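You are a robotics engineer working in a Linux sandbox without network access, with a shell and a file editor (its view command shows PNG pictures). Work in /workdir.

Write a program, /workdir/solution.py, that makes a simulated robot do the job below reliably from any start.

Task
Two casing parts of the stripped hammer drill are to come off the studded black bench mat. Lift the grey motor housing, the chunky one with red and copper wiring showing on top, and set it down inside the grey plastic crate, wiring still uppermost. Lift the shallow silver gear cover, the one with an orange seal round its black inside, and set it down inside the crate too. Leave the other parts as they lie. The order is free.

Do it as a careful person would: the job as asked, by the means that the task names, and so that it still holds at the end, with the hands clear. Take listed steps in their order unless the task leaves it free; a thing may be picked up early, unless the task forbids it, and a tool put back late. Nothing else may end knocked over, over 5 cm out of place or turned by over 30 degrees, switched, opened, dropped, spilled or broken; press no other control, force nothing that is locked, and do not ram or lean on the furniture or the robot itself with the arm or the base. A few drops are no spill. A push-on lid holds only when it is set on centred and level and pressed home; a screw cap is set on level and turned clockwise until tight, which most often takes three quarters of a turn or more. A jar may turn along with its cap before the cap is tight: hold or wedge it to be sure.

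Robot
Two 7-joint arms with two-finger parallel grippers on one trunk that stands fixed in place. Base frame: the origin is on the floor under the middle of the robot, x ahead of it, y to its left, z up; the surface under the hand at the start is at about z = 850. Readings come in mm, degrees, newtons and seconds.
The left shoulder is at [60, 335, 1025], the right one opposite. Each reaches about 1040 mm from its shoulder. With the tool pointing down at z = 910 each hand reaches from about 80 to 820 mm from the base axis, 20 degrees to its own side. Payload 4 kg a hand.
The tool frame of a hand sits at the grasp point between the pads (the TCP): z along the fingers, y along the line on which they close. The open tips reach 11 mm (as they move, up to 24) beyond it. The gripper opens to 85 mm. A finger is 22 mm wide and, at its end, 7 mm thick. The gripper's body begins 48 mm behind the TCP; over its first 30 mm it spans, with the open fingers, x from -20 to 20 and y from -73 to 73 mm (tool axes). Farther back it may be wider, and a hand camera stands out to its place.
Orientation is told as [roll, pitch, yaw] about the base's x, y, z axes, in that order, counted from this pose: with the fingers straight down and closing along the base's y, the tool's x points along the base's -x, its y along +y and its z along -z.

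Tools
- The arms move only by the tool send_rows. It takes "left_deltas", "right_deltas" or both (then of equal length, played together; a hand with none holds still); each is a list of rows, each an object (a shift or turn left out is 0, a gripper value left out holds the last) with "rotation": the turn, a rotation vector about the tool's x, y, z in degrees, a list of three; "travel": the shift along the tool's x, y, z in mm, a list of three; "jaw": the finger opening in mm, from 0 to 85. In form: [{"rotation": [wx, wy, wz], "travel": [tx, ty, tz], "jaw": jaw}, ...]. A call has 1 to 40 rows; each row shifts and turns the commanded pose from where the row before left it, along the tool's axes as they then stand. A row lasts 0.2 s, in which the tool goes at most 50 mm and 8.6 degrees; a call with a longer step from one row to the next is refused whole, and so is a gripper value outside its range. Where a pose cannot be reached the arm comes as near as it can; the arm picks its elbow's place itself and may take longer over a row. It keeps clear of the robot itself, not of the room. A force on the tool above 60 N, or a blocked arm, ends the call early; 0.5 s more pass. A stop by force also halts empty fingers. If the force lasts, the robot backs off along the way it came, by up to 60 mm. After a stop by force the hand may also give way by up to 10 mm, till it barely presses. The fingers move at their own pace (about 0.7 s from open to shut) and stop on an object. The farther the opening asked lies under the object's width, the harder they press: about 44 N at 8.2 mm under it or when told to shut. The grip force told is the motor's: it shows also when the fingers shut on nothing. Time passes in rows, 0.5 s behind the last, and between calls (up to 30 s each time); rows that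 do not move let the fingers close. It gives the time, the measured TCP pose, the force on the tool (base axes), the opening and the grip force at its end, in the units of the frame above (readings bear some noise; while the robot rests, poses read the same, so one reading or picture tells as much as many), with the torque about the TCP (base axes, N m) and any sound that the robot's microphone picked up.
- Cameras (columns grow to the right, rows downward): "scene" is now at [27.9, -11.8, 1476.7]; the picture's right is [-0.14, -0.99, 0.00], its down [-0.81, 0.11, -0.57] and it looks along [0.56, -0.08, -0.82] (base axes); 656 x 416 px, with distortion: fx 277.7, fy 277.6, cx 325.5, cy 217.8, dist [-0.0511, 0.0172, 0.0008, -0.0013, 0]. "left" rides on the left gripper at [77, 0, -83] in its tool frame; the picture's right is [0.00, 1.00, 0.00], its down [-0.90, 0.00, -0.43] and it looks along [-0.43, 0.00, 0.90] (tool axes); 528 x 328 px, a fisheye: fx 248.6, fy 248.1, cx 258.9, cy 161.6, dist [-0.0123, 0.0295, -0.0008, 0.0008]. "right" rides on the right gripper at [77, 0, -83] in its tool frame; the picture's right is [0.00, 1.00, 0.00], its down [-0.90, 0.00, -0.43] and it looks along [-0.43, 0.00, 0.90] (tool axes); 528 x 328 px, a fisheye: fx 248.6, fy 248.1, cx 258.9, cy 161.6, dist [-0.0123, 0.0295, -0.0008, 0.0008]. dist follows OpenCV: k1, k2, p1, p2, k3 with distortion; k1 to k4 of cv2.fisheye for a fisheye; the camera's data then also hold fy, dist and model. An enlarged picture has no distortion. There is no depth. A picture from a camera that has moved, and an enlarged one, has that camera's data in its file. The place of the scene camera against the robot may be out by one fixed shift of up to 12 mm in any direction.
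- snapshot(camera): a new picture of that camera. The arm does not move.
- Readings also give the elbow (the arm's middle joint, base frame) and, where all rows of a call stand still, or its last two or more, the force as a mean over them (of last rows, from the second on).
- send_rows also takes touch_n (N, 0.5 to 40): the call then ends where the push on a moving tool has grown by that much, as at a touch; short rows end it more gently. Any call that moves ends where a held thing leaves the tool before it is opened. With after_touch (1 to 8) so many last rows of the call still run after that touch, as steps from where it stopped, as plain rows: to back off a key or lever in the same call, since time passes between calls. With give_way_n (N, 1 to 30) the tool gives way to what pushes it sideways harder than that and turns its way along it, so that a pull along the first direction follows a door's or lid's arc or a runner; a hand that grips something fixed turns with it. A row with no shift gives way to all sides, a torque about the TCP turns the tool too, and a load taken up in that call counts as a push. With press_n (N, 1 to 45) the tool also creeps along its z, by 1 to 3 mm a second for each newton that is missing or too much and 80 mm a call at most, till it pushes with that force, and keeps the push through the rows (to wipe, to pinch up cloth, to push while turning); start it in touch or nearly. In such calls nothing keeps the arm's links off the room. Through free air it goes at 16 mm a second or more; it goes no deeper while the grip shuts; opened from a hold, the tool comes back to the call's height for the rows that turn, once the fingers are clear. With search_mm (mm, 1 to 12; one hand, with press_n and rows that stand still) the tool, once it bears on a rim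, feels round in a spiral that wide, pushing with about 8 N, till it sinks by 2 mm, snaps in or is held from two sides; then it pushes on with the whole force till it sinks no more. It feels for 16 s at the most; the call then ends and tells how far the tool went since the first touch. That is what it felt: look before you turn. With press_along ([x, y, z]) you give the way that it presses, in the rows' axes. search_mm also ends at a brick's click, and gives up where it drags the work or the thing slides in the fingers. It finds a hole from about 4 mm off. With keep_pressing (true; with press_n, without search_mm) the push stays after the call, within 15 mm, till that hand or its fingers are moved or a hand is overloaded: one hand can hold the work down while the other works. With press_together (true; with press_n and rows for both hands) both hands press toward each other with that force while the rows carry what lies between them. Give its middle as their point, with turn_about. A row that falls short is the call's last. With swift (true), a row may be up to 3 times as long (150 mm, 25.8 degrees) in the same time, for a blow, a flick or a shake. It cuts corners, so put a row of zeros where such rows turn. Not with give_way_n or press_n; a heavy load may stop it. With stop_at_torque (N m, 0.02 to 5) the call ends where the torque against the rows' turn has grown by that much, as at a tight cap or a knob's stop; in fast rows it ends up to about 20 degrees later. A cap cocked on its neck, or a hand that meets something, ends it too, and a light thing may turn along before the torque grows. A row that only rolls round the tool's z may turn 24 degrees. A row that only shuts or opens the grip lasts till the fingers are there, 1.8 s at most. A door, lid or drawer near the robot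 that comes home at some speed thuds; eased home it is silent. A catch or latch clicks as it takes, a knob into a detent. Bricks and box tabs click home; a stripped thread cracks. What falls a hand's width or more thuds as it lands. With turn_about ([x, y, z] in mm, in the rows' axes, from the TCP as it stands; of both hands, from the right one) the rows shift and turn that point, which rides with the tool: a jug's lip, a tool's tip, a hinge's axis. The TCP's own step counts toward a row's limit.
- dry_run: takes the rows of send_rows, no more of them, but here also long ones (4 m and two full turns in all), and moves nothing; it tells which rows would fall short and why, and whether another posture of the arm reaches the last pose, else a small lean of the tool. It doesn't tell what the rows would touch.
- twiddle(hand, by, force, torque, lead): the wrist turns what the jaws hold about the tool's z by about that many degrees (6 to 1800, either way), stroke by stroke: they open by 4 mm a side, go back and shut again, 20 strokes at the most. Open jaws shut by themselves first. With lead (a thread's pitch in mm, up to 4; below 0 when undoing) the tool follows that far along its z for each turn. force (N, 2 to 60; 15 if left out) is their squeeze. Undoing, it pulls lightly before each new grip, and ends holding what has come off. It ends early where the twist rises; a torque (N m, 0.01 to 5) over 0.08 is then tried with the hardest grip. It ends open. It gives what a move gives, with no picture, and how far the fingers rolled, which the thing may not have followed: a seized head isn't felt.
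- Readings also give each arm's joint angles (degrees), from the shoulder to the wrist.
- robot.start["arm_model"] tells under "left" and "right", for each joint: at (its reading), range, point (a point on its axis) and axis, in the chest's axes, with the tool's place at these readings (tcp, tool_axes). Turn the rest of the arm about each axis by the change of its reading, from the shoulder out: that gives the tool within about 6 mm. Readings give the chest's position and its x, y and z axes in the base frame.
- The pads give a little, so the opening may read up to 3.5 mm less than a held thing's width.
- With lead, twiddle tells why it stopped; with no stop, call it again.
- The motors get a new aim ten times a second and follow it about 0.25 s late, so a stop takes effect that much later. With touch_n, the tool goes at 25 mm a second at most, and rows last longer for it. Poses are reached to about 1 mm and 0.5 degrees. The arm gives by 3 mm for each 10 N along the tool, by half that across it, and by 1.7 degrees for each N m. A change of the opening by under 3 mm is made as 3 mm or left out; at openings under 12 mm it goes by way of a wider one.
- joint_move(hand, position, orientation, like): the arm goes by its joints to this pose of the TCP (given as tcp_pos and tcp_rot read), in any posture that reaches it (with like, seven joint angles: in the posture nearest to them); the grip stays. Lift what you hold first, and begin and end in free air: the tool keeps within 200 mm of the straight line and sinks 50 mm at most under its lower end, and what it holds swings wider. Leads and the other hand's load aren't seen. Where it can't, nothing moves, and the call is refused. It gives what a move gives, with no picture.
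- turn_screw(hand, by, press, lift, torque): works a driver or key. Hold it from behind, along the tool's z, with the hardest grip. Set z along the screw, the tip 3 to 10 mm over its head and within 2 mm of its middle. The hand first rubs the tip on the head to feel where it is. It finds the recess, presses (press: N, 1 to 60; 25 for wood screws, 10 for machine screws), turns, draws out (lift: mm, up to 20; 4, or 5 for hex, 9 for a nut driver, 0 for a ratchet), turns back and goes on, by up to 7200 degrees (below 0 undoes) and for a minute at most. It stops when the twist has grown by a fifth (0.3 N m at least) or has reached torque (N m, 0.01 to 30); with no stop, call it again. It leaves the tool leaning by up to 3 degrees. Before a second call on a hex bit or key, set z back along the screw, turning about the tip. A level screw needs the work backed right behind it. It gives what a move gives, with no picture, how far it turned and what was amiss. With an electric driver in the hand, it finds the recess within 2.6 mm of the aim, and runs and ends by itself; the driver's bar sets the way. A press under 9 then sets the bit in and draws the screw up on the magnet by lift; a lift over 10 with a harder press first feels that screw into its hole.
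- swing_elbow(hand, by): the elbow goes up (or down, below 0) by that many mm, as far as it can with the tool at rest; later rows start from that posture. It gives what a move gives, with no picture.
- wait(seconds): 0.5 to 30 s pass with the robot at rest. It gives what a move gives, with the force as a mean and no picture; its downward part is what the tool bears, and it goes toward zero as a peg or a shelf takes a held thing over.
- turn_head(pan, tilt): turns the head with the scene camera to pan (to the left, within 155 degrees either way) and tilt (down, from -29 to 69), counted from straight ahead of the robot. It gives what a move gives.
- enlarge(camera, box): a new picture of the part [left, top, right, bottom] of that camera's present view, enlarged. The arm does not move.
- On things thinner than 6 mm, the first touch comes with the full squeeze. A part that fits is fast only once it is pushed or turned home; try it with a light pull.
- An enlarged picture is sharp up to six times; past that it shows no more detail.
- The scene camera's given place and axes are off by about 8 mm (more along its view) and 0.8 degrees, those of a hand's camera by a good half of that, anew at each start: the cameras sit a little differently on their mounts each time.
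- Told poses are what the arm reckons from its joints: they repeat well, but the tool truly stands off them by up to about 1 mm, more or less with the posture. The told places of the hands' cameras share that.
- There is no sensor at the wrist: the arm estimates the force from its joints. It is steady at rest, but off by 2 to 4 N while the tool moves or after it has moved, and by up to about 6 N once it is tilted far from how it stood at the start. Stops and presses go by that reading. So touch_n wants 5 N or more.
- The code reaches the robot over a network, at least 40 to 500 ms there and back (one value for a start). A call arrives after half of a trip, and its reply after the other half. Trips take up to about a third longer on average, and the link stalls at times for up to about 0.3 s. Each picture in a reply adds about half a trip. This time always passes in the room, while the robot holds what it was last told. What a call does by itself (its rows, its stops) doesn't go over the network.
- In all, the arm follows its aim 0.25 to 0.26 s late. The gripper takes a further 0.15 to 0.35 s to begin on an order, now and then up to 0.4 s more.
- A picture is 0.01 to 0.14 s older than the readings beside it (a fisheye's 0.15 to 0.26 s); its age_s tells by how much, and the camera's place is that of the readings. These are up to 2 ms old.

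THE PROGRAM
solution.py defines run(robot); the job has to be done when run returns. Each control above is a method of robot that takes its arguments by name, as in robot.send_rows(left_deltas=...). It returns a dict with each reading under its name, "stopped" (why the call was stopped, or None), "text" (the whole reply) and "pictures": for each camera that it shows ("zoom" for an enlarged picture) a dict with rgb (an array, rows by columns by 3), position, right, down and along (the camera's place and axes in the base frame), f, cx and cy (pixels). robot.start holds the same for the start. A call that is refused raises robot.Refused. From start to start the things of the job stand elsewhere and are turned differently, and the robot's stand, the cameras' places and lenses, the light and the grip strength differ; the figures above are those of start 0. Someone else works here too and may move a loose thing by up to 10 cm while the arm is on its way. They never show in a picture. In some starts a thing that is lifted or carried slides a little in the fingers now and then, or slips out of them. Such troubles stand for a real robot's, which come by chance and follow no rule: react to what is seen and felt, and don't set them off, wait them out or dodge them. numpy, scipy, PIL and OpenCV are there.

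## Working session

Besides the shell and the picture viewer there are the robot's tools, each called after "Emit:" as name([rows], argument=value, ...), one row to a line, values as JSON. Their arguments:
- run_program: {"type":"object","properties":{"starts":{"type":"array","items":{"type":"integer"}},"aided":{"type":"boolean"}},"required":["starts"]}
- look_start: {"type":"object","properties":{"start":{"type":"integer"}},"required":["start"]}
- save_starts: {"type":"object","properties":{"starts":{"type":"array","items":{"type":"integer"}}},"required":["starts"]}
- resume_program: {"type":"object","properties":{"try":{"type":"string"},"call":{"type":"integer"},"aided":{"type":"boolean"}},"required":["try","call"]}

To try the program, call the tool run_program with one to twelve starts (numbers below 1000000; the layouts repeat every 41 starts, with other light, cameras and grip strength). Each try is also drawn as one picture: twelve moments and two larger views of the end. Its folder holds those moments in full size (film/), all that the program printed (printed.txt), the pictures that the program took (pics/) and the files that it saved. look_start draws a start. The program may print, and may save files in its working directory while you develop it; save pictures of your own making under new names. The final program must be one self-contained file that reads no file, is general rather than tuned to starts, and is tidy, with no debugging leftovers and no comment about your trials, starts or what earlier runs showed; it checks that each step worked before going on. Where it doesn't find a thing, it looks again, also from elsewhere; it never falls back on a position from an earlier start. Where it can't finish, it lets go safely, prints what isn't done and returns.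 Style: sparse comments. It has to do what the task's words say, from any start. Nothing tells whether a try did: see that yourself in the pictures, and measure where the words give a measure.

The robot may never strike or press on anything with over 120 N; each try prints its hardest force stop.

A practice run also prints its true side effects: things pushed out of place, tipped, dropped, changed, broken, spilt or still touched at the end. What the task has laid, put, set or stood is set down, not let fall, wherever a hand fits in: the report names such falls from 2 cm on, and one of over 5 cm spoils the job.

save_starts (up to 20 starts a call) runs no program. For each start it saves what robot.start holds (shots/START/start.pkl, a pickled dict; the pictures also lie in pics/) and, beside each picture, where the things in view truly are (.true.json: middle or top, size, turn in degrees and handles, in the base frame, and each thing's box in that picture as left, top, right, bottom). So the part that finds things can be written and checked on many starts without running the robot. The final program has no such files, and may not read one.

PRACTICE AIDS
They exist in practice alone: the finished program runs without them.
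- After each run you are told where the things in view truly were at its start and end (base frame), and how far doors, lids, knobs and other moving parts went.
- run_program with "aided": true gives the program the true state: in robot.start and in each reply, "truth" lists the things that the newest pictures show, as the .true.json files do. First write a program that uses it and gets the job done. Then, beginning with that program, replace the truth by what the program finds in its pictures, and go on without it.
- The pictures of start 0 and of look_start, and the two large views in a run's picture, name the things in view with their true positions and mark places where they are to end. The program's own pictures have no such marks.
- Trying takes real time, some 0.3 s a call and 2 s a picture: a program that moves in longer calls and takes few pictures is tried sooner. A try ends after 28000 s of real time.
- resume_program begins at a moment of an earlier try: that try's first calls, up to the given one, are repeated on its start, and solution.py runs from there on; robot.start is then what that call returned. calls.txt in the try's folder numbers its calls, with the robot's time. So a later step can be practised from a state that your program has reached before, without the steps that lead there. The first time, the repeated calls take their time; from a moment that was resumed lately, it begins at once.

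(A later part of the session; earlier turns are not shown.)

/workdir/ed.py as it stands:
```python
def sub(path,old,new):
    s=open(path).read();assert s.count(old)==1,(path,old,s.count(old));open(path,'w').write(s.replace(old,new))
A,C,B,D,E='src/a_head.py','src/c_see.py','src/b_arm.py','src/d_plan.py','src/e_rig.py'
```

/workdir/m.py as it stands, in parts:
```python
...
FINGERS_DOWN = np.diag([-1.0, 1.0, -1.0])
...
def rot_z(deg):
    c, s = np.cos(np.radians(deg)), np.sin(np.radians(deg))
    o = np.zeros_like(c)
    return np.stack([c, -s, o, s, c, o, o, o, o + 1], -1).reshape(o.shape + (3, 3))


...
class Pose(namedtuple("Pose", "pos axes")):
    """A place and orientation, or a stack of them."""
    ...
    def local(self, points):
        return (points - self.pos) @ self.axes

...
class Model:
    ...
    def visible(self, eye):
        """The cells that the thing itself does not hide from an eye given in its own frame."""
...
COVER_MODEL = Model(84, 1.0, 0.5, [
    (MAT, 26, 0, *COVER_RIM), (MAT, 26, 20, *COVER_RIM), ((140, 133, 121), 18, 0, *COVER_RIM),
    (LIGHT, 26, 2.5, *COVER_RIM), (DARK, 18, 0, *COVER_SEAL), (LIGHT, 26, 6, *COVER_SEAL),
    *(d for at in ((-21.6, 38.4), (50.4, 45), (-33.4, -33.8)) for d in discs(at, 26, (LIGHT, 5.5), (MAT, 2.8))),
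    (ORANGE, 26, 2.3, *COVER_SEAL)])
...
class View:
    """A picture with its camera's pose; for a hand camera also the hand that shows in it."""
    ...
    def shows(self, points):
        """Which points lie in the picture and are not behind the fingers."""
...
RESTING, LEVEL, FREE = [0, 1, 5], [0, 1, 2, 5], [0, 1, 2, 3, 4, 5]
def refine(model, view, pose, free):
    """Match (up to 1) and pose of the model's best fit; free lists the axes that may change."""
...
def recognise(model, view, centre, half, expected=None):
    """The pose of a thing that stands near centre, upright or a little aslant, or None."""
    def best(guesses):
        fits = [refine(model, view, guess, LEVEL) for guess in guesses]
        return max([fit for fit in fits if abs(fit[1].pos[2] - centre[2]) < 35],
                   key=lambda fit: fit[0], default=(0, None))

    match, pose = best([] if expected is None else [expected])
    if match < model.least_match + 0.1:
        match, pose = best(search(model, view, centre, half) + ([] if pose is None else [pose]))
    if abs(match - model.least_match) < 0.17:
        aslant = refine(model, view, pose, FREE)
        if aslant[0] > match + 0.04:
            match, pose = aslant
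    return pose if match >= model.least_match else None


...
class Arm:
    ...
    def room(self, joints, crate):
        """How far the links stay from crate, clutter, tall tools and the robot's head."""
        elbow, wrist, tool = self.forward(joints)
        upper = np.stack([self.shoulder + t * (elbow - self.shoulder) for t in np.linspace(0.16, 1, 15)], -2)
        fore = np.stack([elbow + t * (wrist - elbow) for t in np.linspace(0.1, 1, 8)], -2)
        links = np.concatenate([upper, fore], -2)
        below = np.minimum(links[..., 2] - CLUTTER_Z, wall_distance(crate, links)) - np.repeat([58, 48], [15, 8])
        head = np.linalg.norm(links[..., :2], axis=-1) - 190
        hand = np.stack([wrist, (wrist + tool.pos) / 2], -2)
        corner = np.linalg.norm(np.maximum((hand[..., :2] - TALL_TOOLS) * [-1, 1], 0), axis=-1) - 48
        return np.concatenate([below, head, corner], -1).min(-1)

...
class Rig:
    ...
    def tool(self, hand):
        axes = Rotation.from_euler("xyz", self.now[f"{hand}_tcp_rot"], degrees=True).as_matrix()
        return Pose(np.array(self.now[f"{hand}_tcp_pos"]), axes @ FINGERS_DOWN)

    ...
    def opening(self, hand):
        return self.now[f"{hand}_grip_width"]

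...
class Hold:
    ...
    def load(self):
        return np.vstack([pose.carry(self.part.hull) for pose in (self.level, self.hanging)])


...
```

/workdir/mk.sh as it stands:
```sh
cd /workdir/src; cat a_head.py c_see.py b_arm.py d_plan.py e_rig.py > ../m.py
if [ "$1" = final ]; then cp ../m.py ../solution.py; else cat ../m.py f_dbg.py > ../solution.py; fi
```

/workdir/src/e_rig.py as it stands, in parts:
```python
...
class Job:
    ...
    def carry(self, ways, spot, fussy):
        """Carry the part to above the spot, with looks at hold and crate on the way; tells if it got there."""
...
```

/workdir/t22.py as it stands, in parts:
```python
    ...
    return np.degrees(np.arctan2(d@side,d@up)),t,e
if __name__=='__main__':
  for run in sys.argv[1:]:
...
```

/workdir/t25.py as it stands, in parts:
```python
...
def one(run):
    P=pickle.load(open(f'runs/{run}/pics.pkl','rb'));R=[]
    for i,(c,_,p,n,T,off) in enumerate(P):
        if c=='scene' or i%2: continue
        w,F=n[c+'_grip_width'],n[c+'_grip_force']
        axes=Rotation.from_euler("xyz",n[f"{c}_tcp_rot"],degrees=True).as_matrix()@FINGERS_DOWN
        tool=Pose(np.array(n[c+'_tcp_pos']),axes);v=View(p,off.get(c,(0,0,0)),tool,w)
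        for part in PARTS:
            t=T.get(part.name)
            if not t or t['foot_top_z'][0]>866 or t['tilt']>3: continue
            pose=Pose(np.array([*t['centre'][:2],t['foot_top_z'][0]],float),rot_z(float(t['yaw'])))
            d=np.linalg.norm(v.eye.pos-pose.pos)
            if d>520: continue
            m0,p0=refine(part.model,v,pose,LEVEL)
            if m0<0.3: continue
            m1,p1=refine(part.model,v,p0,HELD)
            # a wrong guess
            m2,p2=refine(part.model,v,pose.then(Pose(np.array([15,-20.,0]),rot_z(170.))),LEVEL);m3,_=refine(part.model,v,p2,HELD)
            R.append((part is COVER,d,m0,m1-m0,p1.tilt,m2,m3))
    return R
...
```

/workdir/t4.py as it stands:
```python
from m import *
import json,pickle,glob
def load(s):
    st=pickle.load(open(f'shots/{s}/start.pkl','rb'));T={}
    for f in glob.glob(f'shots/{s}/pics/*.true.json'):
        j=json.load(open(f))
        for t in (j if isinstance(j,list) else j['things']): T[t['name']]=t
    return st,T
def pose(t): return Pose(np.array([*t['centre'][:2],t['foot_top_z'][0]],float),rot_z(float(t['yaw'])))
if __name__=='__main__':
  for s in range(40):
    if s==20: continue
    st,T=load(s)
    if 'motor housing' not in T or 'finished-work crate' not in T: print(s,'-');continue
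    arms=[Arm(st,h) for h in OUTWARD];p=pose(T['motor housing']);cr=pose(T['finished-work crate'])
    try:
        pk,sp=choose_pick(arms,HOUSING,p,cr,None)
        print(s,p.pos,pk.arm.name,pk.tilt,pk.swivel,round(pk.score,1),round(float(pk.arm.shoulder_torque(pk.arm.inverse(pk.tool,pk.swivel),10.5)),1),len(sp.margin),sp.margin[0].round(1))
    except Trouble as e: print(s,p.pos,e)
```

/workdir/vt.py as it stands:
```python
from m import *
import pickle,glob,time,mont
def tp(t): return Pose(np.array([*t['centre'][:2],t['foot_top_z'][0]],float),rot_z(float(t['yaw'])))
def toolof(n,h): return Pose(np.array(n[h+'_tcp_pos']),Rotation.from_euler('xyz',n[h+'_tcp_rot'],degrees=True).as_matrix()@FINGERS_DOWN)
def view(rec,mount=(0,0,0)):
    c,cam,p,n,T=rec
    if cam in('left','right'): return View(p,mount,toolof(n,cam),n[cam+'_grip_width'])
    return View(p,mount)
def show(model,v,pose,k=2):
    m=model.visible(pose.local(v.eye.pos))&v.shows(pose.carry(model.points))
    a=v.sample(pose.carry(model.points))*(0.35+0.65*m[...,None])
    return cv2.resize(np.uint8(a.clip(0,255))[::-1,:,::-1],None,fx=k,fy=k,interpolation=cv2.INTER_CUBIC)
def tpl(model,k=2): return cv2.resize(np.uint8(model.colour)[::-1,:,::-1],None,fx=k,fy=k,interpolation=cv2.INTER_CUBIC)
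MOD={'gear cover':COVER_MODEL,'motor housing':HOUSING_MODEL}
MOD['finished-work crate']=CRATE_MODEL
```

View /workdir/v/a.png

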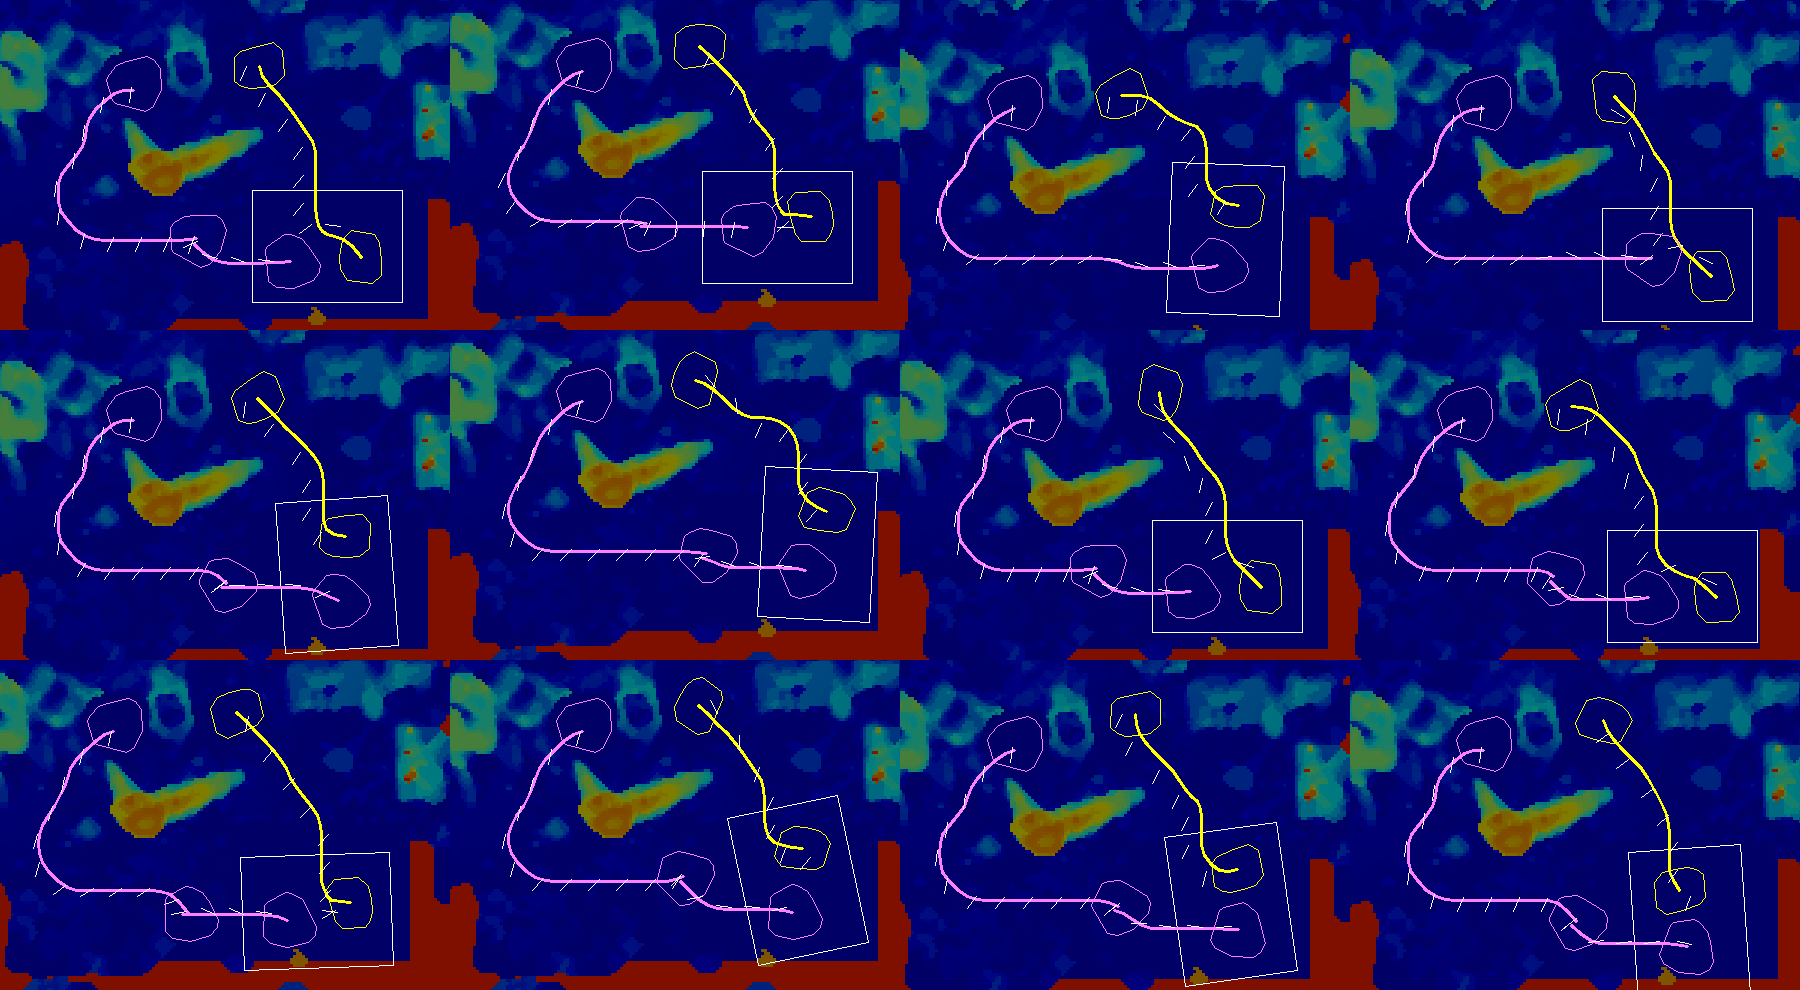

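```bash
cd /workdir && ls runs/049_start159/pics | head -5; ls runs/049_start159/pics | wc -l; cat > pk.py <<'E'
import sys,pickle,cv2,numpy as np
from m import *
def views(run):
    out=[]
    for c,_,p,n,T,off in pickle.load(open(f'runs/{run}/pics.pkl','rb')):
        if c=='scene': out.append(View(p));continue
        axes=Rotation.from_euler("xyz",n[f"{c}_tcp_rot"],degrees=True).as_matrix()@FINGERS_DOWN
        out.append(View(p,off.get(c,(0,0,0)),Pose(np.array(n[c+'_tcp_pos']),axes),n[c+'_grip_width']))
    return out
if __name__=='__main__':
    V=views(sys.argv[1]);ims=[]
    for k in sys.argv[2:]:
        im=cv2.resize(np.uint8(V[int(k)].rgb[...,::-1]),(528,328));cv2.putText(im,k,(4,16),0,0.6,(0,255,255),2);ims.append(im)
    while len(ims)%3: ims.append(np.zeros_like(ims[0]))
    cv2.imwrite('v/a.png',np.vstack([np.hstack(ims[i:i+3]) for i in range(0,len(ims),3)]))
E
python pk.py 049_start159 25 26 27 28 29 31
```

```text
000_left.json
000_left.png
000_right.json
000_right.png
000_scene.json
138
```

View /workdir/v/a.png

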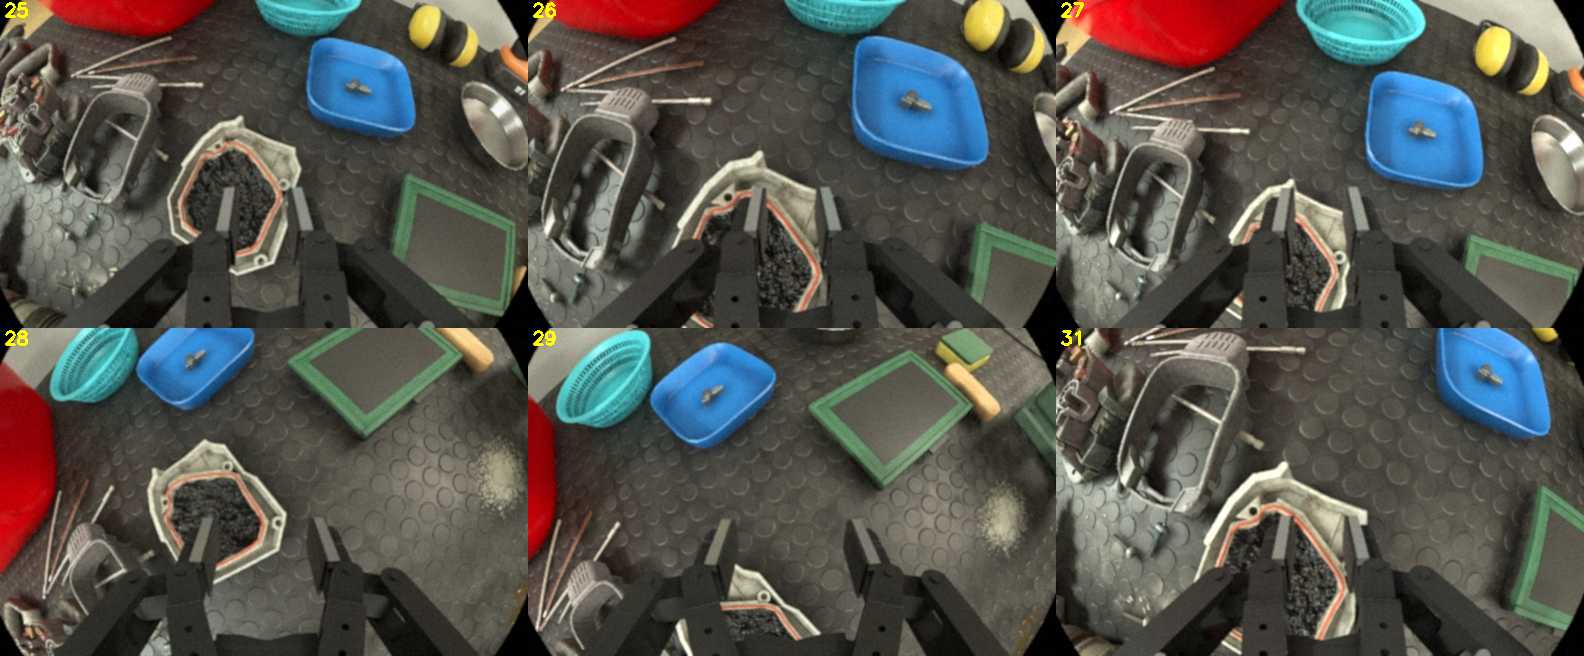

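```bash
cd /workdir && python - <<'E'
import re,glob,numpy as np
for n in('gear','motor'):
    v=[]
    for f in sorted(glob.glob('runs/03[0-9]*/log.txt')+glob.glob('runs/049*/log.txt')):
        for l in open(f):
            m=re.match(r'\s+saw %s\s+(\[.*?\]) \('%n,l)
            if m: v.append(max(eval(m[1])))
    v=np.array(v);print(n,len(v),np.percentile(v,[0,1,3,10,50,90]))
E
python - <<'E'
import sys;sys.path.insert(0,'/workdir')
import os;os.chdir('/workdir')
from pk import *
V=views('049_start159')
for k,t in((25,(930,-117,-175)),(26,(930,-117,-175)),(27,(930,-117,-175)),(28,(930,-117,-175)),(29,(856,-95,-172)),(31,(856,-95,-172)),(34,(856,-95,-172)),(35,(856,-95,-172))):
    p=Pose(np.array([t[0],t[1],850.]),rot_z(float(t[2])));v=V[k]
    m,q=refine(COVER_MODEL,v,p,LEVEL);m2,q2=refine(COVER_MODEL,v,q,FREE)
    M=COVER_MODEL;mask=M.visible(q.local(v.eye.pos))&v.shows(q.carry(M.points))
    print(k,round(m,2),q.pos.round(1),round(q.yaw,1),'vis',round(mask.sum()/M.painted.sum(),2),round(m2,2),q2.pos.round(1),round(q2.tilt,1))
E
```

```text
gear 373 [0.62 0.63 0.64 0.66 0.7  0.75]
motor 252 [0.4   0.461 0.52  0.532 0.59  0.63 ]
25 0.7 [ 931.5 -118.9  851.2] -175.4 vis 0.65 0.72 [ 933.  -116.3  848.3] 7.2
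26 0.58 [ 932.6 -119.6  852.9] -174.7 vis 0.3 0.64 [ 931.5 -115.6  849.7] 16.2
27 0.63 [ 932.3 -119.6  846.3] -175.6 vis 0.3 0.65 [ 931.4 -116.3  848.9] 9.4
28 0.71 [ 930.5 -120.3  850.2] -175.2 vis 0.76 0.73 [ 930.2 -118.4  850.6] 4.5
29 0.66 [855.5 -98.6 851.9] -172.8 vis 0.35 0.65 [860.5 -91.2 853.3] 19.9
31 0.62 [856.7 -96.  851.1] -172.1 vis 0.38 0.66 [855.3 -92.4 852.4] 12.9
34 0.6 [856.4 -96.1 851.9] -172.5 vis 0.35 0.66 [855.9 -92.  848.2] 14.4
35 0.6 [856.6 -95.6 850.3] -172.0 vis 0.35 0.67 [856.5 -90.7 847.2] 17.4
```

```bash
cd /workdir && python - <<'E'
from ed import *
sub(C,'''    match, pose = best([] if expected is None else [expected])
''','''    known = [] if expected is None else [Pose(expected.pos, rot_z(expected.yaw))] + [expected] * bool(expected.tilt > 3)
    match, pose = best(known)
''')
sub(C,'''    if abs(match - model.least_match) < 0.17:
''','''    if 0.26 < match < 0.54:  # a poor match may come from a slant
''')
sub(B,'np.repeat([58, 48], [15, 8])','np.repeat([61, 48], [15, 8])')
E
sh mk.sh; cat t15.py; time python t15.py | cut -c1-220
```

```text
# offline plan over all layouts
from vt import *
from t4 import load,pose
from t13 import disp,colz
import sys
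from multiprocessing import Pool
class FakeRig:
    def __init__(s,st): s.arms={h:Arm(st,h) for h in OUTWARD};s.t=None
    def tool(s,h): return s.t
def bench(T):
    pts=pickle.load(open('runs/032_start0/surf.pkl','rb'));_,T0=load(0)
    out=[pose(T0[p.name]).carry(p.hull) for p in PARTS]+[pose(T0['finished-work crate']).carry(prism(0,*box(0,0,*CRATE_OUTER)))]
    R=Relief.measured(pts,out);H=R.heights.copy();P=R.PLACES
    H[(P[...,0]<560)&(P[...,0]>190)&(P[...,1]<220)&(P[...,1]>-600)&(H>95)]=0
    d=(pose(T['motor housing']).pos-pose(T0['motor housing']).pos)[:2]/8
    return Relief(ndimage.shift(H,d,order=0,mode='nearest'))
def one(s):
    st,T=load(s)
    if 'motor housing' not in T or 'finished-work crate' not in T or 'gear cover' not in T: return None
    j=Job.__new__(Job);j.rig=FakeRig(st);j.hand='right';j.hold=None;j.misses=[];j.crate=on_mat(pose(T['finished-work crate']));j.bench=bench(T)
    j.last_seen={p.name:on_mat(pose(T[p.name])) for p in PARTS}
    im=cv2.resize(disp(colz(j.bench.heights.T))//2,None,fx=3,fy=3,interpolation=cv2.INTER_NEAREST)
    px=lambda p:np.int32(np.stack([(650-p[...,1])/8*3,(1100-p[...,0])/8*3],-1))
    cv2.polylines(im,[px(j.crate.carry(prism(0,*box(0,0,*CRATE_OUTER))))],True,(255,255,255),1)
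    txt=f'{s:2d}'
    for part in PARTS:
        txt+=' || '
        try:
          for k in range(7):
            p=j.last_seen[part.name];pk=j.choose_pick(part,p);g=pk.grip;j.hand=pk.arm.name
            txt+=f'{j.hand[0]}{pk.tilt:.0f}'
            if g.skew:
                pv=Pose(np.array([*g.middle,0]),np.eye(3));j.note(part,p.then(pv).then(Pose(np.zeros(3),rot_z(g.skew*0.75))).then(pv.inverse()));txt+='s ';continue
            j.rig.t=p.then(grip_pose(g,pk.tilt,g.width,g.floor));j.hold=Hold(part,pk,j.rig.t,p)
            t=time.time();w=j.ways(pk.arm,j.hold,j.rig.t);sp=j.next_spot(w);r=w.route(sp.rest);tl=w.tools(r)
            TL=Pose(np.array([t.pos for t in tl]),np.array([t.axes for t in tl]));mg=pk.arm.best_posture([TL],j.crate,part.weight)[1]
            rim=(wall_distance(j.crate,r.carry(part.hull)).min(-1)<5);L=np.linalg.norm(np.diff(r.pos,axis=0),axis=1)
            txt+=f'>({sp.rest.pos[0]:.0f},{sp.rest.pos[1]:.0f}) m{sp.margin:.0f} r{sp.risk:.0f} L{L.sum():.0f} pm{mg.min():.0f} '
            cv2.polylines(im,[px(r.pos)],False,(0,255,255) if part is COVER else (255,128,255),2)
            for q in(p,sp.rest): cv2.polylines(im,[px(q.carry(part.hull))],True,(0,255,255) if part is COVER else (255,128,255),1)
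            for t_,q in zip(tl[::3],r.pos[::3]): cv2.line(im,tuple(px(t_.pos).tolist()),tuple(px(t_.pos-40*unit(t_.axes[:,2]*[1,1,0])).tolist()),(255,255,255),1)
            j.note(part,sp.rest);j.hold=None
            if j.in_crate(sp.rest): break
        except (Trouble,Hopeless) as e: txt+='TROUBLE '+str(e)
    cv2.putText(im,str(s),(5,25),0,0.8,(255,255,255),2)
    return txt,im[20:350,40:490]
if __name__=='__main__':
    S=[int(a) for a in sys.argv[1:]] or [s for s in range(40) if s!=20]
    R=[r for r in Pool(2).map(one,S) if r]
    for r in R: print(r[0])
    pickle.dump(R,open('v/plans.pkl','wb'));mont.mont([r[1].copy() for r in R[:12]],4,'v/a.png',1)
 0 || r16s r24s r26>(360,-420) m31 r318 L595 pm23  || l36>(410,20) m32 r526 L808 pm13 l10>(350,-230) m16 r305 L272 pm11 
 1 || r44>(470,-420) m30 r317 L596 pm13  || l52>(450,20) m34 r533 L792 pm22 r10>(440,-250) m30 r314 L285 pm51 
 2 || r24s r26>(498,-358) m31 r320 L489 pm26  || l24>(340,-303) m29 r511 L1170 pm20 
 3 || r22s r22>(310,-420) m27 r314 L567 pm24  || l24>(360,-260) m29 r496 L1092 pm16 
 4 || r36s r36>(497,-378) m23 r299 L471 pm21  || l36>(370,-60) m31 r537 L899 pm19 r10>(325,-360) m31 r315 L319 pm31 
 5 || r42s r42>(564,-462) m30 r347 L554 pm11  || l52>(450,-140) m30 r550 L952 pm7 r10>(407,-403) m30 r309 L277 pm30 
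 6 || r32s r24s r26>(370,-420) m29 r317 L601 pm24  || l36>(410,20) m32 r526 L808 pm13 l10>(350,-230) m16 r305 L272 pm11 
 7 || r34s r40>(333,-433) m27 r323 L695 pm27  || l36>(390,0) m28 r535 L867 pm13 l10>(333,-253) m26 r337 L281 pm10 
 8 || l52s r40s r44>(399,-391) m33 r323 L637 pm22  || l50>(370,40) m27 r537 L870 pm17 l10>(353,-223) m35 r314 L280 pm10 
 9 || r50s r44s r44>(790,-260) m22 r357 L194 pm13 r16>(543,-346) m32 r283 L274 pm14  || l52>(470,-80) m30 r546 L894 pm7 r10>(386,-379) m30 r317 L335 pm34 
10 || l46>(488,-356) m24 r310 L543 pm8  || l34>(390,-40) m32 r538 L906 pm20 r10>(327,-359) m31 r317 L343 pm32 
11 || l48>(432,-336) m30 r303 L513 pm4  || l36>(350,-60) m34 r538 L908 pm13 r10>(283,-356) m26 r364 L325 pm35 
12 || r20>(350,-470) m31 r309 L563 pm30  || l26>(320,-310) m31 r492 L1098 pm14 
13 || r38s r40>(393,-381) m33 r316 L630 pm27  || l54>(390,60) m33 r524 L751 pm14 l10>(359,-210) m31 r300 L292 pm17 
14 || r20>(410,-470) m33 r311 L567 pm27  || l40>(410,-20) m31 r521 L798 pm12 r10>(380,-300) m30 r315 L310 pm27 
15 || r34>(531,-468) m31 r321 L498 pm13  || l40>(390,-160) m31 r540 L940 pm12 r10>(371,-483) m31 r311 L342 pm39 
16 || l42>(630,-280) m30 r368 L302 pm14 r10>(359,-447) m30 r293 L373 pm40  || l36>(370,0) m30 r530 L841 pm10 l10>(293,-255) m16 r306 L281 pm10 
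17 || r46s r48>(530,-329) m20 r303 L505 pm17  || l34>(410,0) m37 r533 L864 pm20 r10>(368,-277) m32 r315 L290 pm56 
18 || r24>(310,-420) m29 r318 L613 pm11  || l24>(360,-260) m31 r496 L1092 pm16 
19 || r46s r46>(400,-420) m25 r320 L656 pm7  || l52>(450,20) m34 r533 L792 pm22 r10>(450,-250) m31 r314 L285 pm51 
21 || r36s r36>(350,-420) m31 r323 L619 pm20  || l24>(320,-260) m31 r492 L1098 pm16 
22 || r28>(360,-420) m31 r314 L601 pm26  || l36>(410,20) m32 r526 L808 pm13 l10>(350,-230) m16 r305 L272 pm12 
23 || r36>(360,-420) m27 r329 L630 pm27  || l36>(410,20) m32 r526 L808 pm13 l10>(350,-230) m16 r305 L272 pm11 
24 || r48s r54>(613,-416) m15 r337 L464 pm4  || l52>(450,-100) m32 r547 L912 pm7 r10>(440,-390) m31 r305 L307 pm34 
25 || r22s l36>(630,-220) m22 r358 L220 pm19 l18>(320,-190) m26 r281 L321 pm12  || l24>(350,80) m34 r520 L784 pm20 r10>(350,-350) m30 r542 L480 pm48 
26 || r18s l40>(690,-220) m19 r356 L210 pm12 r10>(420,-370) m31 r285 L357 pm40  || l36>(410,80) m32 r521 L784 pm10 l10>(370,-200) m35 r311 L287 pm15 
27 || r32>(522,-339) m30 r296 L418 pm27  || l36>(450,-60) m30 r537 L880 pm20 r10>(352,-330) m31 r318 L319 pm46 
28 || r28>(406,-443) m33 r320 L633 pm24  || l34>(410,0) m37 r533 L864 pm20 r10>(373,-273) m31 r312 L286 pm56 
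29 || r28s r22s r36s r36>(410,-420) m27 r314 L600 pm19  || l52>(450,20) m34 r533 L792 pm22 r10>(450,-250) m31 r314 L285 pm51 
30 || r38>(493,-412) m23 r326 L509 pm30  || l36>(450,-80) m29 r540 L901 pm20 r10>(325,-381) m31 r322 L353 pm46 
31 || r42>(589,-401) m30 r317 L441 pm11  || l52>(470,-100) m32 r549 L914 pm7 r10>(423,-380) m31 r315 L318 pm33 
32 || r36>(400,-420) m31 r310 L583 pm25  || l36>(410,20) m32 r526 L808 pm13 l10>(350,-230) m16 r305 L272 pm11 
33 || r16>(410,-470) m33 r305 L534 pm31  || l40>(410,-20) m31 r521 L798 pm12 r10>(380,-300) m30 r315 L310 pm27 
34 || r46>(360,-420) m24 r315 L625 pm17  || l36>(410,20) m32 r526 L808 pm13 l10>(350,-230) m16 r305 L272 pm11 
35 || l32s l42s l42>(252,-323) m27 r327 L588 pm13  || l26>(305,-164) m31 r481 L952 pm14 
36 || r52s r50s r48>(790,-260) m22 r356 L223 pm12 r24>(496,-336) m31 r276 L313 pm27  || l52>(430,-40) m34 r540 L877 pm25 r10>(336,-351) m32 r350 L354 pm31 
37 || r36s r38>(406,-381) m33 r314 L573 pm25  || l54>(390,60) m33 r524 L751 pm14 l10>(387,-212) m26 r299 L287 pm10 
38 || r34>(495,-440) m24 r322 L509 pm20  || l36>(390,-120) m30 r543 L949 pm19 r10>(324,-419) m30 r316 L320 pm35 
39 || r34s r38>(360,-420) m27 r317 L613 pm23  || l36>(410,20) m32 r526 L808 pm13 l10>(350,-230) m16 r305 L272 pm11 
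real	3m19.314s
user	5m30.271s
sys	0m27.467s
```

Emit:
run_program(starts=[154,132,93,87,101,95])

```text
start 154: the program ran to its end; ended at 705 s after 342 calls; force stops 0; side effects: none; picture: runs/050_start154/film.png
truly, at the start (base frame, mm): motor housing middle [872.0, 186.0, 894.0], turned -90.0 degrees; parts crate top [497.0, -397.0, 862.0], turned 10.0 degrees; gear cover middle [907.0, -137.0, 865.0], turned 166.0 degrees; finished-work crate middle [497.0, -397.0, 935.0], turned 10.0 degrees; hammer cord middle [630.0, 426.0, 862.0]; small digital scale tare button middle [439.0, 635.0, 759.0], slid to -0.0 (shut 0.0, open 2.0); small digital scale middle [525.0, 690.0, 749.0], turned -90.0 degrees; cord clamp middle [704.0, 380.0, 853.0], turned -90.0 degrees; hammer plug middle [587.0, 265.0, 866.0], turned -60.0 degrees; face gear middle [455.0, -660.0, 857.0], turned -90.0 degrees; oval bearing flange middle [789.0, 359.0, 856.0], turned -90.0 degrees; wired suppressor middle [815.0, 395.0, 857.0], turned -90.0 degrees; press ram middle [740.0, -620.0, 1042.0], slid to 0.0 (shut 0.0, open 32.0)
truly, at the end (base frame, mm): motor housing middle [430.0, -400.0, 906.0], turned -90.0 degrees; parts crate top [497.0, -397.0, 862.0], turned 10.0 degrees; gear cover middle [584.0, -369.0, 877.0], turned 100.0 degrees; scorched armature middle [370.0, -850.0, 871.0], turned -90.0 degrees; grease brush middle [295.0, -870.0, 858.0], turned -90.0 degrees; new armature middle [445.0, -850.0, 871.0], turned -90.0 degrees; face gear middle [455.0, -660.0, 857.0], turned -90.0 degrees
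truly, parts that move: small digital scale tare button slides from 0 (shut) to 2 (open) mm: -0 at the start, -0 to -0 on the way, -0 at the end; press ram slides from 0 (shut) to 32 (open) mm: 0 at the start, 0 to 0 on the way, 0 at the end; crank gear in the case turns from 0 (shut) to 360 (open) degrees: -0 at the start, -0 to -0 on the way, -0 at the end; hammer armature turns from 0 (shut) to 360 (open) degrees: -0 at the start, -0 to -0 on the way, -0 at the end; bit case lid turns from 0 (shut) to 170 (open) degrees: -0 at the start, -0 to -0 on the way, -0 at the end; press lever turns from 0 (shut) to 140 (open) degrees: -0 at the start, -0 to -0 on the way, -0 at the end; ball bearing started in its seat slides from 0 (shut) to 6 (open) mm: 0 at the start, 0 to 0 on the way, 0 at the end; sander switch slides from 0 (shut) to 7 (open) mm: 0 at the start, 0 to 0 on the way, 0 at the end
motor housing: stopped in row 3 (left hand): the held thing left the tool; the commanded pose is now the measured one
motor housing: the motor housing has slid in the fingers
stopped in row 7 (left hand): the held thing left the tool; the commanded pose is now the measured one
motor housing: the motor housing has slid in the fingers
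motor housing: stopped in row 4 (right hand): the held thing left the tool; the commanded pose is now the measured one
motor housing: the motor housing has slid in the fingers
motor housing: the motor housing has slid in the fingers
motor housing: the motor housing has slid in the fingers
motor housing: the motor housing has slid in the fingers
motor housing: stopped in row 4 (right hand): the held thing left the tool; the commanded pose is now the measured one
motor housing: stopped in row 4 (right hand): the held thing left the tool; the commanded pose is now the measured one
motor housing: stopped in row 4 (right hand): the held thing left the tool; the commanded pose is now the measured one
The gear cover and the motor housing stand in the crate.

start 132: the program ran to its end; ended at 4021 s after 1389 calls; force stops 0; side effects: none; picture: runs/050_start132/film.png
truly, at the start (base frame, mm): motor housing middle [872.0, 186.0, 894.0], turned -90.0 degrees; parts crate top [459.0, -384.0, 862.0], turned 12.0 degrees; gear cover middle [914.0, -141.0, 865.0], turned -165.0 degrees; finished-work crate middle [459.0, -384.0, 935.0], turned 12.0 degrees; hammer cord middle [630.0, 426.0, 862.0]; face gear middle [455.0, -660.0, 857.0], turned -90.0 degrees; small digital scale tare button middle [439.0, 635.0, 759.0], slid to -0.0 (shut 0.0, open 2.0); press ram middle [740.0, -620.0, 1042.0], slid to 0.0 (shut 0.0, open 32.0); hammer plug middle [587.0, 265.0, 866.0], turned -60.0 degrees
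truly, at the end (base frame, mm): motor housing middle [547.0, -388.0, 906.0], turned -89.0 degrees; parts crate top [459.0, -384.0, 862.0], turned 12.0 degrees; gear cover middle [914.0, -141.0, 865.0], turned -165.0 degrees; scorched armature middle [370.0, -850.0, 871.0], turned -90.0 degrees; grease brush middle [295.0, -870.0, 858.0], turned -90.0 degrees; new armature middle [445.0, -850.0, 871.0], turned -90.0 degrees; face gear middle [455.0, -660.0, 857.0], turned -90.0 degrees
truly, parts that move: small digital scale tare button slides from 0 (shut) to 2 (open) mm: -0 at the start, -0 to -0 on the way, -0 at the end; press ram slides from 0 (shut) to 32 (open) mm: 0 at the start, 0 to 0 on the way, 0 at the end; crank gear in the case turns from 0 (shut) to 360 (open) degrees: -0 at the start, -0 to -0 on the way, -0 at the end; hammer armature turns from 0 (shut) to 360 (open) degrees: -0 at the start, -0 to -0 on the way, -0 at the end; bit case lid turns from 0 (shut) to 170 (open) degrees: -0 at the start, -0 to -0 on the way, -0 at the end; press lever turns from 0 (shut) to 140 (open) degrees: -0 at the start, -0 to -0 on the way, -0 at the end; sander switch slides from 0 (shut) to 7 (open) mm: 0 at the start, 0 to 0 on the way, 0 at the end; ball bearing started in its seat slides from 0 (shut) to 6 (open) mm: 0 at the start, 0 to 0 on the way, 0 at the end
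gear cover: the hand could not be brought over the gear cover
gear cover: the hand could not be brought over the gear cover
gear cover: the hand could not be brought over the gear cover
gear cover: the hand could not be brought over the gear cover
gear cover: the hand could not be brought over the gear cover
gear cover: the hand could not be brought over the gear cover
gear cover: the hand could not be brought over the gear cover
gear cover: the hand could not be brought over the gear cover
gear cover: the hand could not be brought over the gear cover
gear cover: the hand could not be brought over the gear cover
gear cover: the hand could not be brought over the gear cover
gear cover: the hand could not be brought over the gear cover
gear cover: the hand could not be brought over the gear cover
gear cover: the hand could not be brought over the gear cover
gear cover: the hand could not be brought over the gear cover
gear cover: the hand could not be brought over the gear cover
motor housing: the motor housing has slid in the fingers
motor housing: stopped in row 1 (right hand): the held thing left the tool; the commanded pose is now the measured one
motor housing: the motor housing slipped out of the fingers
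motor housing: stopped in row 1 (right hand): the held thing left the tool; the commanded pose is now the measured one
gear cover: the hand could not be brought over the gear cover
gear cover: the hand could not be brought over the gear cover
gear cover: the hand could not be brought over the gear cover
gear cover: the hand could not be brought over the gear cover
gear cover: the hand could not be brought over the gear cover
gear cover: the hand could not be brought over the gear cover
gear cover: the hand could not be brought over the gear cover
gear cover: the hand could not be brought over the gear cover
gear cover: the hand could not be brought over the gear cover
gear cover: the hand could not be brought over the gear cover
gear cover: the hand could not be brought over the gear cover
gear cover: the hand could not be brought over the gear cover
gear cover: the hand could not be brought over the gear cover
gear cover: the hand could not be brought over the gear cover
gear cover: the hand could not be brought over the gear cover
gear cover: the hand could not be brought over the gear cover
Not done: the gear cover was not seen standing in the crate.

start 93: the program ran to its end; ended at 1501 s after 613 calls; force stops 16, the hardest at 104 N; side effects: flange screw tipped; chip tipped; flange screw was pushed out of place; parts crate was pushed out of place; gear case was pushed out of place; chip was pushed out of place; picture: runs/050_start93/film.png
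truly, at the start (base frame, mm): motor housing middle [822.0, 186.0, 894.0], turned -90.0 degrees; parts crate top [344.0, -362.0, 862.0], turned -176.0 degrees; gear cover middle [884.0, -133.0, 865.0], turned 71.0 degrees; crank gear in the case middle [564.0, 106.0, 917.0], turned to -0.0 degrees (shut 0.0, open 360.0); hammer gear case middle [620.0, 6.0, 894.0], turned -67.0 degrees; finished-work crate middle [344.0, -362.0, 935.0], turned -176.0 degrees; hammer armature middle [646.0, 159.0, 893.0], turned to -0.0 degrees (shut 0.0, open 360.0); flange screw middle [742.0, 44.0, 856.0], turned 94.0 degrees; hammer plug middle [537.0, 265.0, 866.0], turned -60.0 degrees; press ram middle [690.0, -620.0, 1042.0], slid to 0.0 (shut 0.0, open 32.0); flange screw middle [767.0, 13.0, 856.0], turned 178.0 degrees; flange screw middle [791.0, 86.0, 856.0], turned -150.0 degrees; face gear middle [405.0, -660.0, 857.0], turned -90.0 degrees; ball bearing started in its seat middle [525.0, -700.0, 872.0], slid to 0.0 (shut 0.0, open 6.0); motor end shield middle [525.0, -700.0, 860.0], turned -90.0 degrees; long hex bolt middle [718.0, 283.0, 856.0], turned -116.0 degrees
truly, at the end (base frame, mm): motor housing middle [264.0, -386.0, 894.0], turned 28.0 degrees; gear cover middle [370.0, -59.0, 865.0], turned 164.0 degrees; scorched armature middle [320.0, -850.0, 871.0], turned -90.0 degrees; new armature middle [395.0, -850.0, 871.0], turned -90.0 degrees; grease brush middle [245.0, -870.0, 858.0], turned -90.0 degrees; face gear middle [405.0, -660.0, 857.0], turned -90.0 degrees; ball bearing started in its seat middle [525.0, -700.0, 872.0], slid to 0.0 (shut 0.0, open 6.0); motor end shield middle [525.0, -700.0, 860.0], turned -90.0 degrees; fuse test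 key middle [521.0, -906.0, 880.0], slid to -0.0 (shut 0.0, open 2.0)
truly, parts that move: crank gear in the case turns from 0 (shut) to 360 (open) degrees: -0 at the start, -0 to 0.4 on the way, 0.4 at the end; hammer armature turns from 0 (shut) to 360 (open) degrees: -0 at the start, -0 to 2.1 on the way, 2.1 at the end; press ram slides from 0 (shut) to 32 (open) mm: 0 at the start, 0 to 0 on the way, 0 at the end; ball bearing started in its seat slides from 0 (shut) to 6 (open) mm: 0 at the start, 0 to 0 on the way, 0 at the end; fuse test key slides from 0 (shut) to 2 (open) mm: -0 at the start, -0 to -0 on the way, -0 at the end; bit case lid turns from 0 (shut) to 170 (open) degrees: -0 at the start, -0 to -0 on the way, -0 at the end; press lever turns from 0 (shut) to 140 (open) degrees: -0 at the start, -0 to -0 on the way, -0 at the end; hammer trigger slides from 0 (shut) to 5 (open) mm: -0 at the start, -0 to -0 on the way, -0 at the end
 measured one
gear cover: stopped in row 5 (right hand): the force on the tool passed its limit at 104 N (the readings are from after the stop); the commanded pose is now the measured one
gear cover: stopped in row 5 (right hand): the force on the tool passed its limit at 76 N (the readings are from after the stop); the commanded pose is now the measured one
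gear cover: stopped in row 5 (right hand): the force on the tool passed its limit at 86 N (the readings are from after the stop); the commanded pose is now the measured one
gear cover: stopped in row 5 (right hand): the force on the tool passed its limit at 87 N (the readings are from after the stop); the commanded pose is now the measured one
gear cover: stopped in row 5 (right hand): the force on the tool passed its limit at 87 N (the readings are from after the stop); the commanded pose is now the measured one
gear cover: stopped in row 5 (right hand): the force on the tool passed its limit at 81 N (the readings are from after the stop); the commanded pose is now the measured one
gear cover: stopped in row 5 (right hand): the force on the tool passed its limit at 78 N (the readings are from after the stop); the commanded pose is now the measured one
gear cover: stopped in row 5 (right hand): the force on the tool passed its limit at 98 N (the readings are from after the stop); the commanded pose is now the measured one
gear cover: stopped in row 5 (right hand): the force on the tool passed its limit at 82 N (the readings are from after the stop); the commanded pose is now the measured one
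gear cover: stopped in row 5 (right hand): the force on the tool passed its limit at 80 N (the readings are from after the stop); the commanded pose is now the measured one
gear cover: stopped in row 5 (right hand): the force on the tool passed its limit at 104 N (the readings are from after the stop); the commanded pose is now the measured one
gear cover: stopped in row 5 (right hand): the force on the tool passed its limit at 70 N (the readings are from after the stop); the commanded pose is now the measured one
gear cover: stopped in row 5 (right hand): the force on the tool passed its limit at 104 N (the readings are from after the stop); the commanded pose is now the measured one
gear cover: stopped in row 5 (right hand): the force on the tool passed its limit at 92 N (the readings are from after the stop); the commanded pose is now the measured one
Not done: the gear cover was not seen standing in the crate.

start 87: the program ran to its end; ended at 680 s after 381 calls; force stops 0; side effects: none; picture: runs/050_start87/film.png
truly, at the start (base frame, mm): motor housing middle [872.0, 186.0, 894.0], turned -90.0 degrees; parts crate top [475.0, -437.0, 862.0], turned 177.0 degrees; gear cover middle [906.0, -124.0, 865.0], turned -172.0 degrees; crank gear in the case middle [614.0, 106.0, 917.0], turned to -0.0 degrees (shut 0.0, open 360.0); hammer gear case middle [670.0, 6.0, 894.0], turned -67.0 degrees; hammer armature middle [696.0, 159.0, 893.0], turned to -0.0 degrees (shut 0.0, open 360.0); finished-work crate middle [475.0, -437.0, 935.0], turned 177.0 degrees; hammer plug middle [587.0, 265.0, 866.0], turned -60.0 degrees; flange screw middle [792.0, 44.0, 856.0], turned 94.0 degrees; flange screw middle [817.0, 13.0, 856.0],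 turned 178.0 degrees; flange screw middle [841.0, 86.0, 856.0], turned -150.0 degrees; long hex bolt middle [768.0, 283.0, 856.0], turned -116.0 degrees; ribbed clamp block middle [809.0, 277.0, 858.0], turned -90.0 degrees
truly, at the end (base frame, mm): motor housing middle [555.0, -423.0, 906.0], turned -109.0 degrees; parts crate top [477.0, -444.0, 862.0], turned 176.0 degrees; gear cover middle [390.0, -454.0, 877.0], turned -84.0 degrees; scorched armature middle [370.0, -850.0, 871.0], turned -90.0 degrees; grease brush middle [295.0, -870.0, 858.0], turned -90.0 degrees; new armature middle [445.0, -850.0, 871.0], turned -90.0 degrees; face gear middle [455.0, -660.0, 857.0], turned -90.0 degrees
truly, parts that move: crank gear in the case turns from 0 (shut) to 360 (open) degrees: -0 at the start, -0 to -0 on the way, -0 at the end; hammer armature turns from 0 (shut) to 360 (open) degrees: -0 at the start, -0 to -0 on the way, -0 at the end; bit case lid turns from 0 (shut) to 170 (open) degrees: -0 at the start, -0 to -0 on the way, -0 at the end; press ram slides from 0 (shut) to 32 (open) mm: 0 at the start, 0 to 0 on the way, 0 at the end; press lever turns from 0 (shut) to 140 (open) degrees: -0 at the start, -0 to -0 on the way, -0 at the end; ball bearing started in its seat slides from 0 (shut) to 6 (open) mm: 0 at the start, 0 to 0 on the way, 0 at the end; sander switch slides from 0 (shut) to 7 (open) mm: 0 at the start, 0 to 0 on the way, 0 at the end; hammer trigger slides from 0 (shut) to 5 (open) mm: -0 at the start, -0 to -0 on the way, -0 at the end
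gear cover: the gear cover slipped out of the fingers
motor housing: stopped in row 1 (left hand): the held thing left the tool; the commanded pose is now the measured one
motor housing: stopped in row 4 (left hand): the held thing left the tool; the commanded pose is now the measured one
motor housing: the motor housing has slid in the fingers
motor housing: stopped in row 1 (right hand): the held thing left the tool; the commanded pose is now the measured one
motor housing: stopped in row 4 (right hand): the held thing left the tool; the commanded pose is now the measured one
motor housing: stopped in row 4 (right hand): the held thing left the tool; the commanded pose is now the measured one
motor housing: stopped in row 1 (right hand): the held thing left the tool; the commanded pose is now the measured one
motor housing: the motor housing has slid in the fingers
stopped in row 8 (right hand): the held thing left the tool; the commanded pose is now the measured one
The gear cover and the motor housing stand in the crate.

start 101: the program ran to its end; ended at 380 s after 202 calls; force stops 0; side effects: none; picture: runs/050_start101/film.png
truly, at the start (base frame, mm): motor housing middle [872.0, 186.0, 894.0], turned -90.0 degrees; parts crate top [440.0, -330.0, 862.0], turned -90.0 degrees; gear cover middle [947.0, -132.0, 865.0], turned -84.0 degrees; finished-work crate middle [440.0, -330.0, 935.0], turned -90.0 degrees; hammer cord middle [630.0, 426.0, 862.0]; small digital scale tare button middle [439.0, 635.0, 759.0], slid to -0.0 (shut 0.0, open 2.0); small digital scale middle [525.0, 690.0, 749.0], turned -90.0 degrees; cord clamp middle [704.0, 380.0, 853.0], turned -90.0 degrees; hammer plug middle [587.0, 265.0, 866.0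], turned -60.0 degrees
truly, at the end (base frame, mm): motor housing middle [448.0, -260.0, 906.0], turned -80.0 degrees; parts crate top [440.0, -330.0, 862.0], turned -90.0 degrees; gear cover middle [445.0, -422.0, 877.0], turned -21.0 degrees; scorched armature middle [370.0, -850.0, 871.0], turned -90.0 degrees; grease brush middle [295.0, -870.0, 858.0], turned -90.0 degrees; new armature middle [445.0, -850.0, 871.0], turned -90.0 degrees; face gear middle [455.0, -660.0, 857.0], turned -90.0 degrees
truly, parts that move: small digital scale tare button slides from 0 (shut) to 2 (open) mm: -0 at the start, -0 to -0 on the way, -0 at the end; crank gear in the case turns from 0 (shut) to 360 (open) degrees: -0 at the start, -0 to -0 on the way, -0 at the end; hammer armature turns from 0 (shut) to 360 (open) degrees: -0 at the start, -0 to -0 on the way, -0 at the end; bit case lid turns from 0 (shut) to 170 (open) degrees: -0 at the start, -0 to -0 on the way, -0 at the end; press ram slides from 0 (shut) to 32 (open) mm: 0 at the start, 0 to 0 on the way, 0 at the end; ball bearing started in its seat slides from 0 (shut) to 6 (open) mm: 0 at the start, 0 to 0 on the way, 0 at the end; sander switch slides from 0 (shut) to 7 (open) mm: 0 at the start, 0 to 0 on the way, 0 at the end; hammer trigger slides from 0 (shut) to 5 (open) mm: -0 at the start, -0 to -0 on the way, -0 at the end
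motor housing: stopped in row 1 (right hand): the held thing left the tool; the commanded pose is now the measured one
The gear cover and the motor housing stand in the crate.

start 95: the program ran to its end; ended at 458 s after 227 calls; force stops 0; side effects: none; picture: runs/050_start95/film.png
truly, at the start (base frame, mm): motor housing middle [872.0, 136.0, 894.0], turned -90.0 degrees; parts crate top [366.0, -290.0, 862.0], turned 88.0 degrees; gear cover middle [921.0, -174.0, 865.0], turned 86.0 degrees; finished-work crate middle [366.0, -290.0, 935.0], turned 88.0 degrees; hammer cord middle [630.0, 376.0, 862.0]; small digital scale tare button middle [439.0, 585.0, 759.0], slid to -0.0 (shut 0.0, open 2.0); small digital scale middle [525.0, 640.0, 749.0], turned -90.0 degrees; cord clamp middle [704.0, 330.0, 853.0], turned -90.0 degrees; hammer plug middle [587.0, 215.0, 866.0], turned -60.0 degrees; glued pad of job cards middle [480.0, 820.0, 744.0], turned -90.0 degrees
truly, at the end (base frame, mm): motor housing middle [349.0, -204.0, 906.0], turned -161.0 degrees; parts crate top [366.0, -290.0, 862.0], turned 88.0 degrees; gear cover middle [381.0, -377.0, 877.0], turned 8.0 degrees; scorched armature middle [370.0, -900.0, 871.0], turned -90.0 degrees; grease brush middle [295.0, -920.0, 858.0], turned -90.0 degrees; face gear middle [455.0, -710.0, 857.0], turned -90.0 degrees; new armature middle [445.0, -900.0, 871.0], turned -90.0 degrees; ball bearing started in its seat middle [575.0, -750.0, 872.0], slid to 0.0 (shut 0.0, open 6.0)
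truly, parts that move: small digital scale tare button slides from 0 (shut) to 2 (open) mm: -0 at the start, -0 to -0 on the way, -0 at the end; ball bearing started in its seat slides from 0 (shut) to 6 (open) mm: 0 at the start, 0 to 0 on the way, 0 at the end; crank gear in the case turns from 0 (shut) to 360 (open) degrees: -0 at the start, -0 to -0 on the way, -0 at the end; hammer armature turns from 0 (shut) to 360 (open) degrees: -0 at the start, -0 to -0 on the way, -0 at the end; bit case lid turns from 0 (shut) to 170 (open) degrees: -0 at the start, -0 to -0 on the way, -0 at the end; press ram slides from 0 (shut) to 32 (open) mm: 0 at the start, 0 to 0 on the way, 0 at the end; press lever turns from 0 (shut) to 140 (open) degrees: -0 at the start, -0 to -0 on the way, -0 at the end; sander switch slides from 0 (shut) to 7 (open) mm: 0 at the start, 0 to 0 on the way, 0 at the end
gear cover: stopped in row 18 (right hand): the held thing left the tool; the commanded pose is now the measured one
motor housing: the motor housing has slid in the fingers
motor housing: stopped in row 1 (left hand): the held thing left the tool; the commanded pose is now the measured one
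motor housing: the motor housing has slid in the fingers
The gear cover and the motor housing stand in the crate.
```

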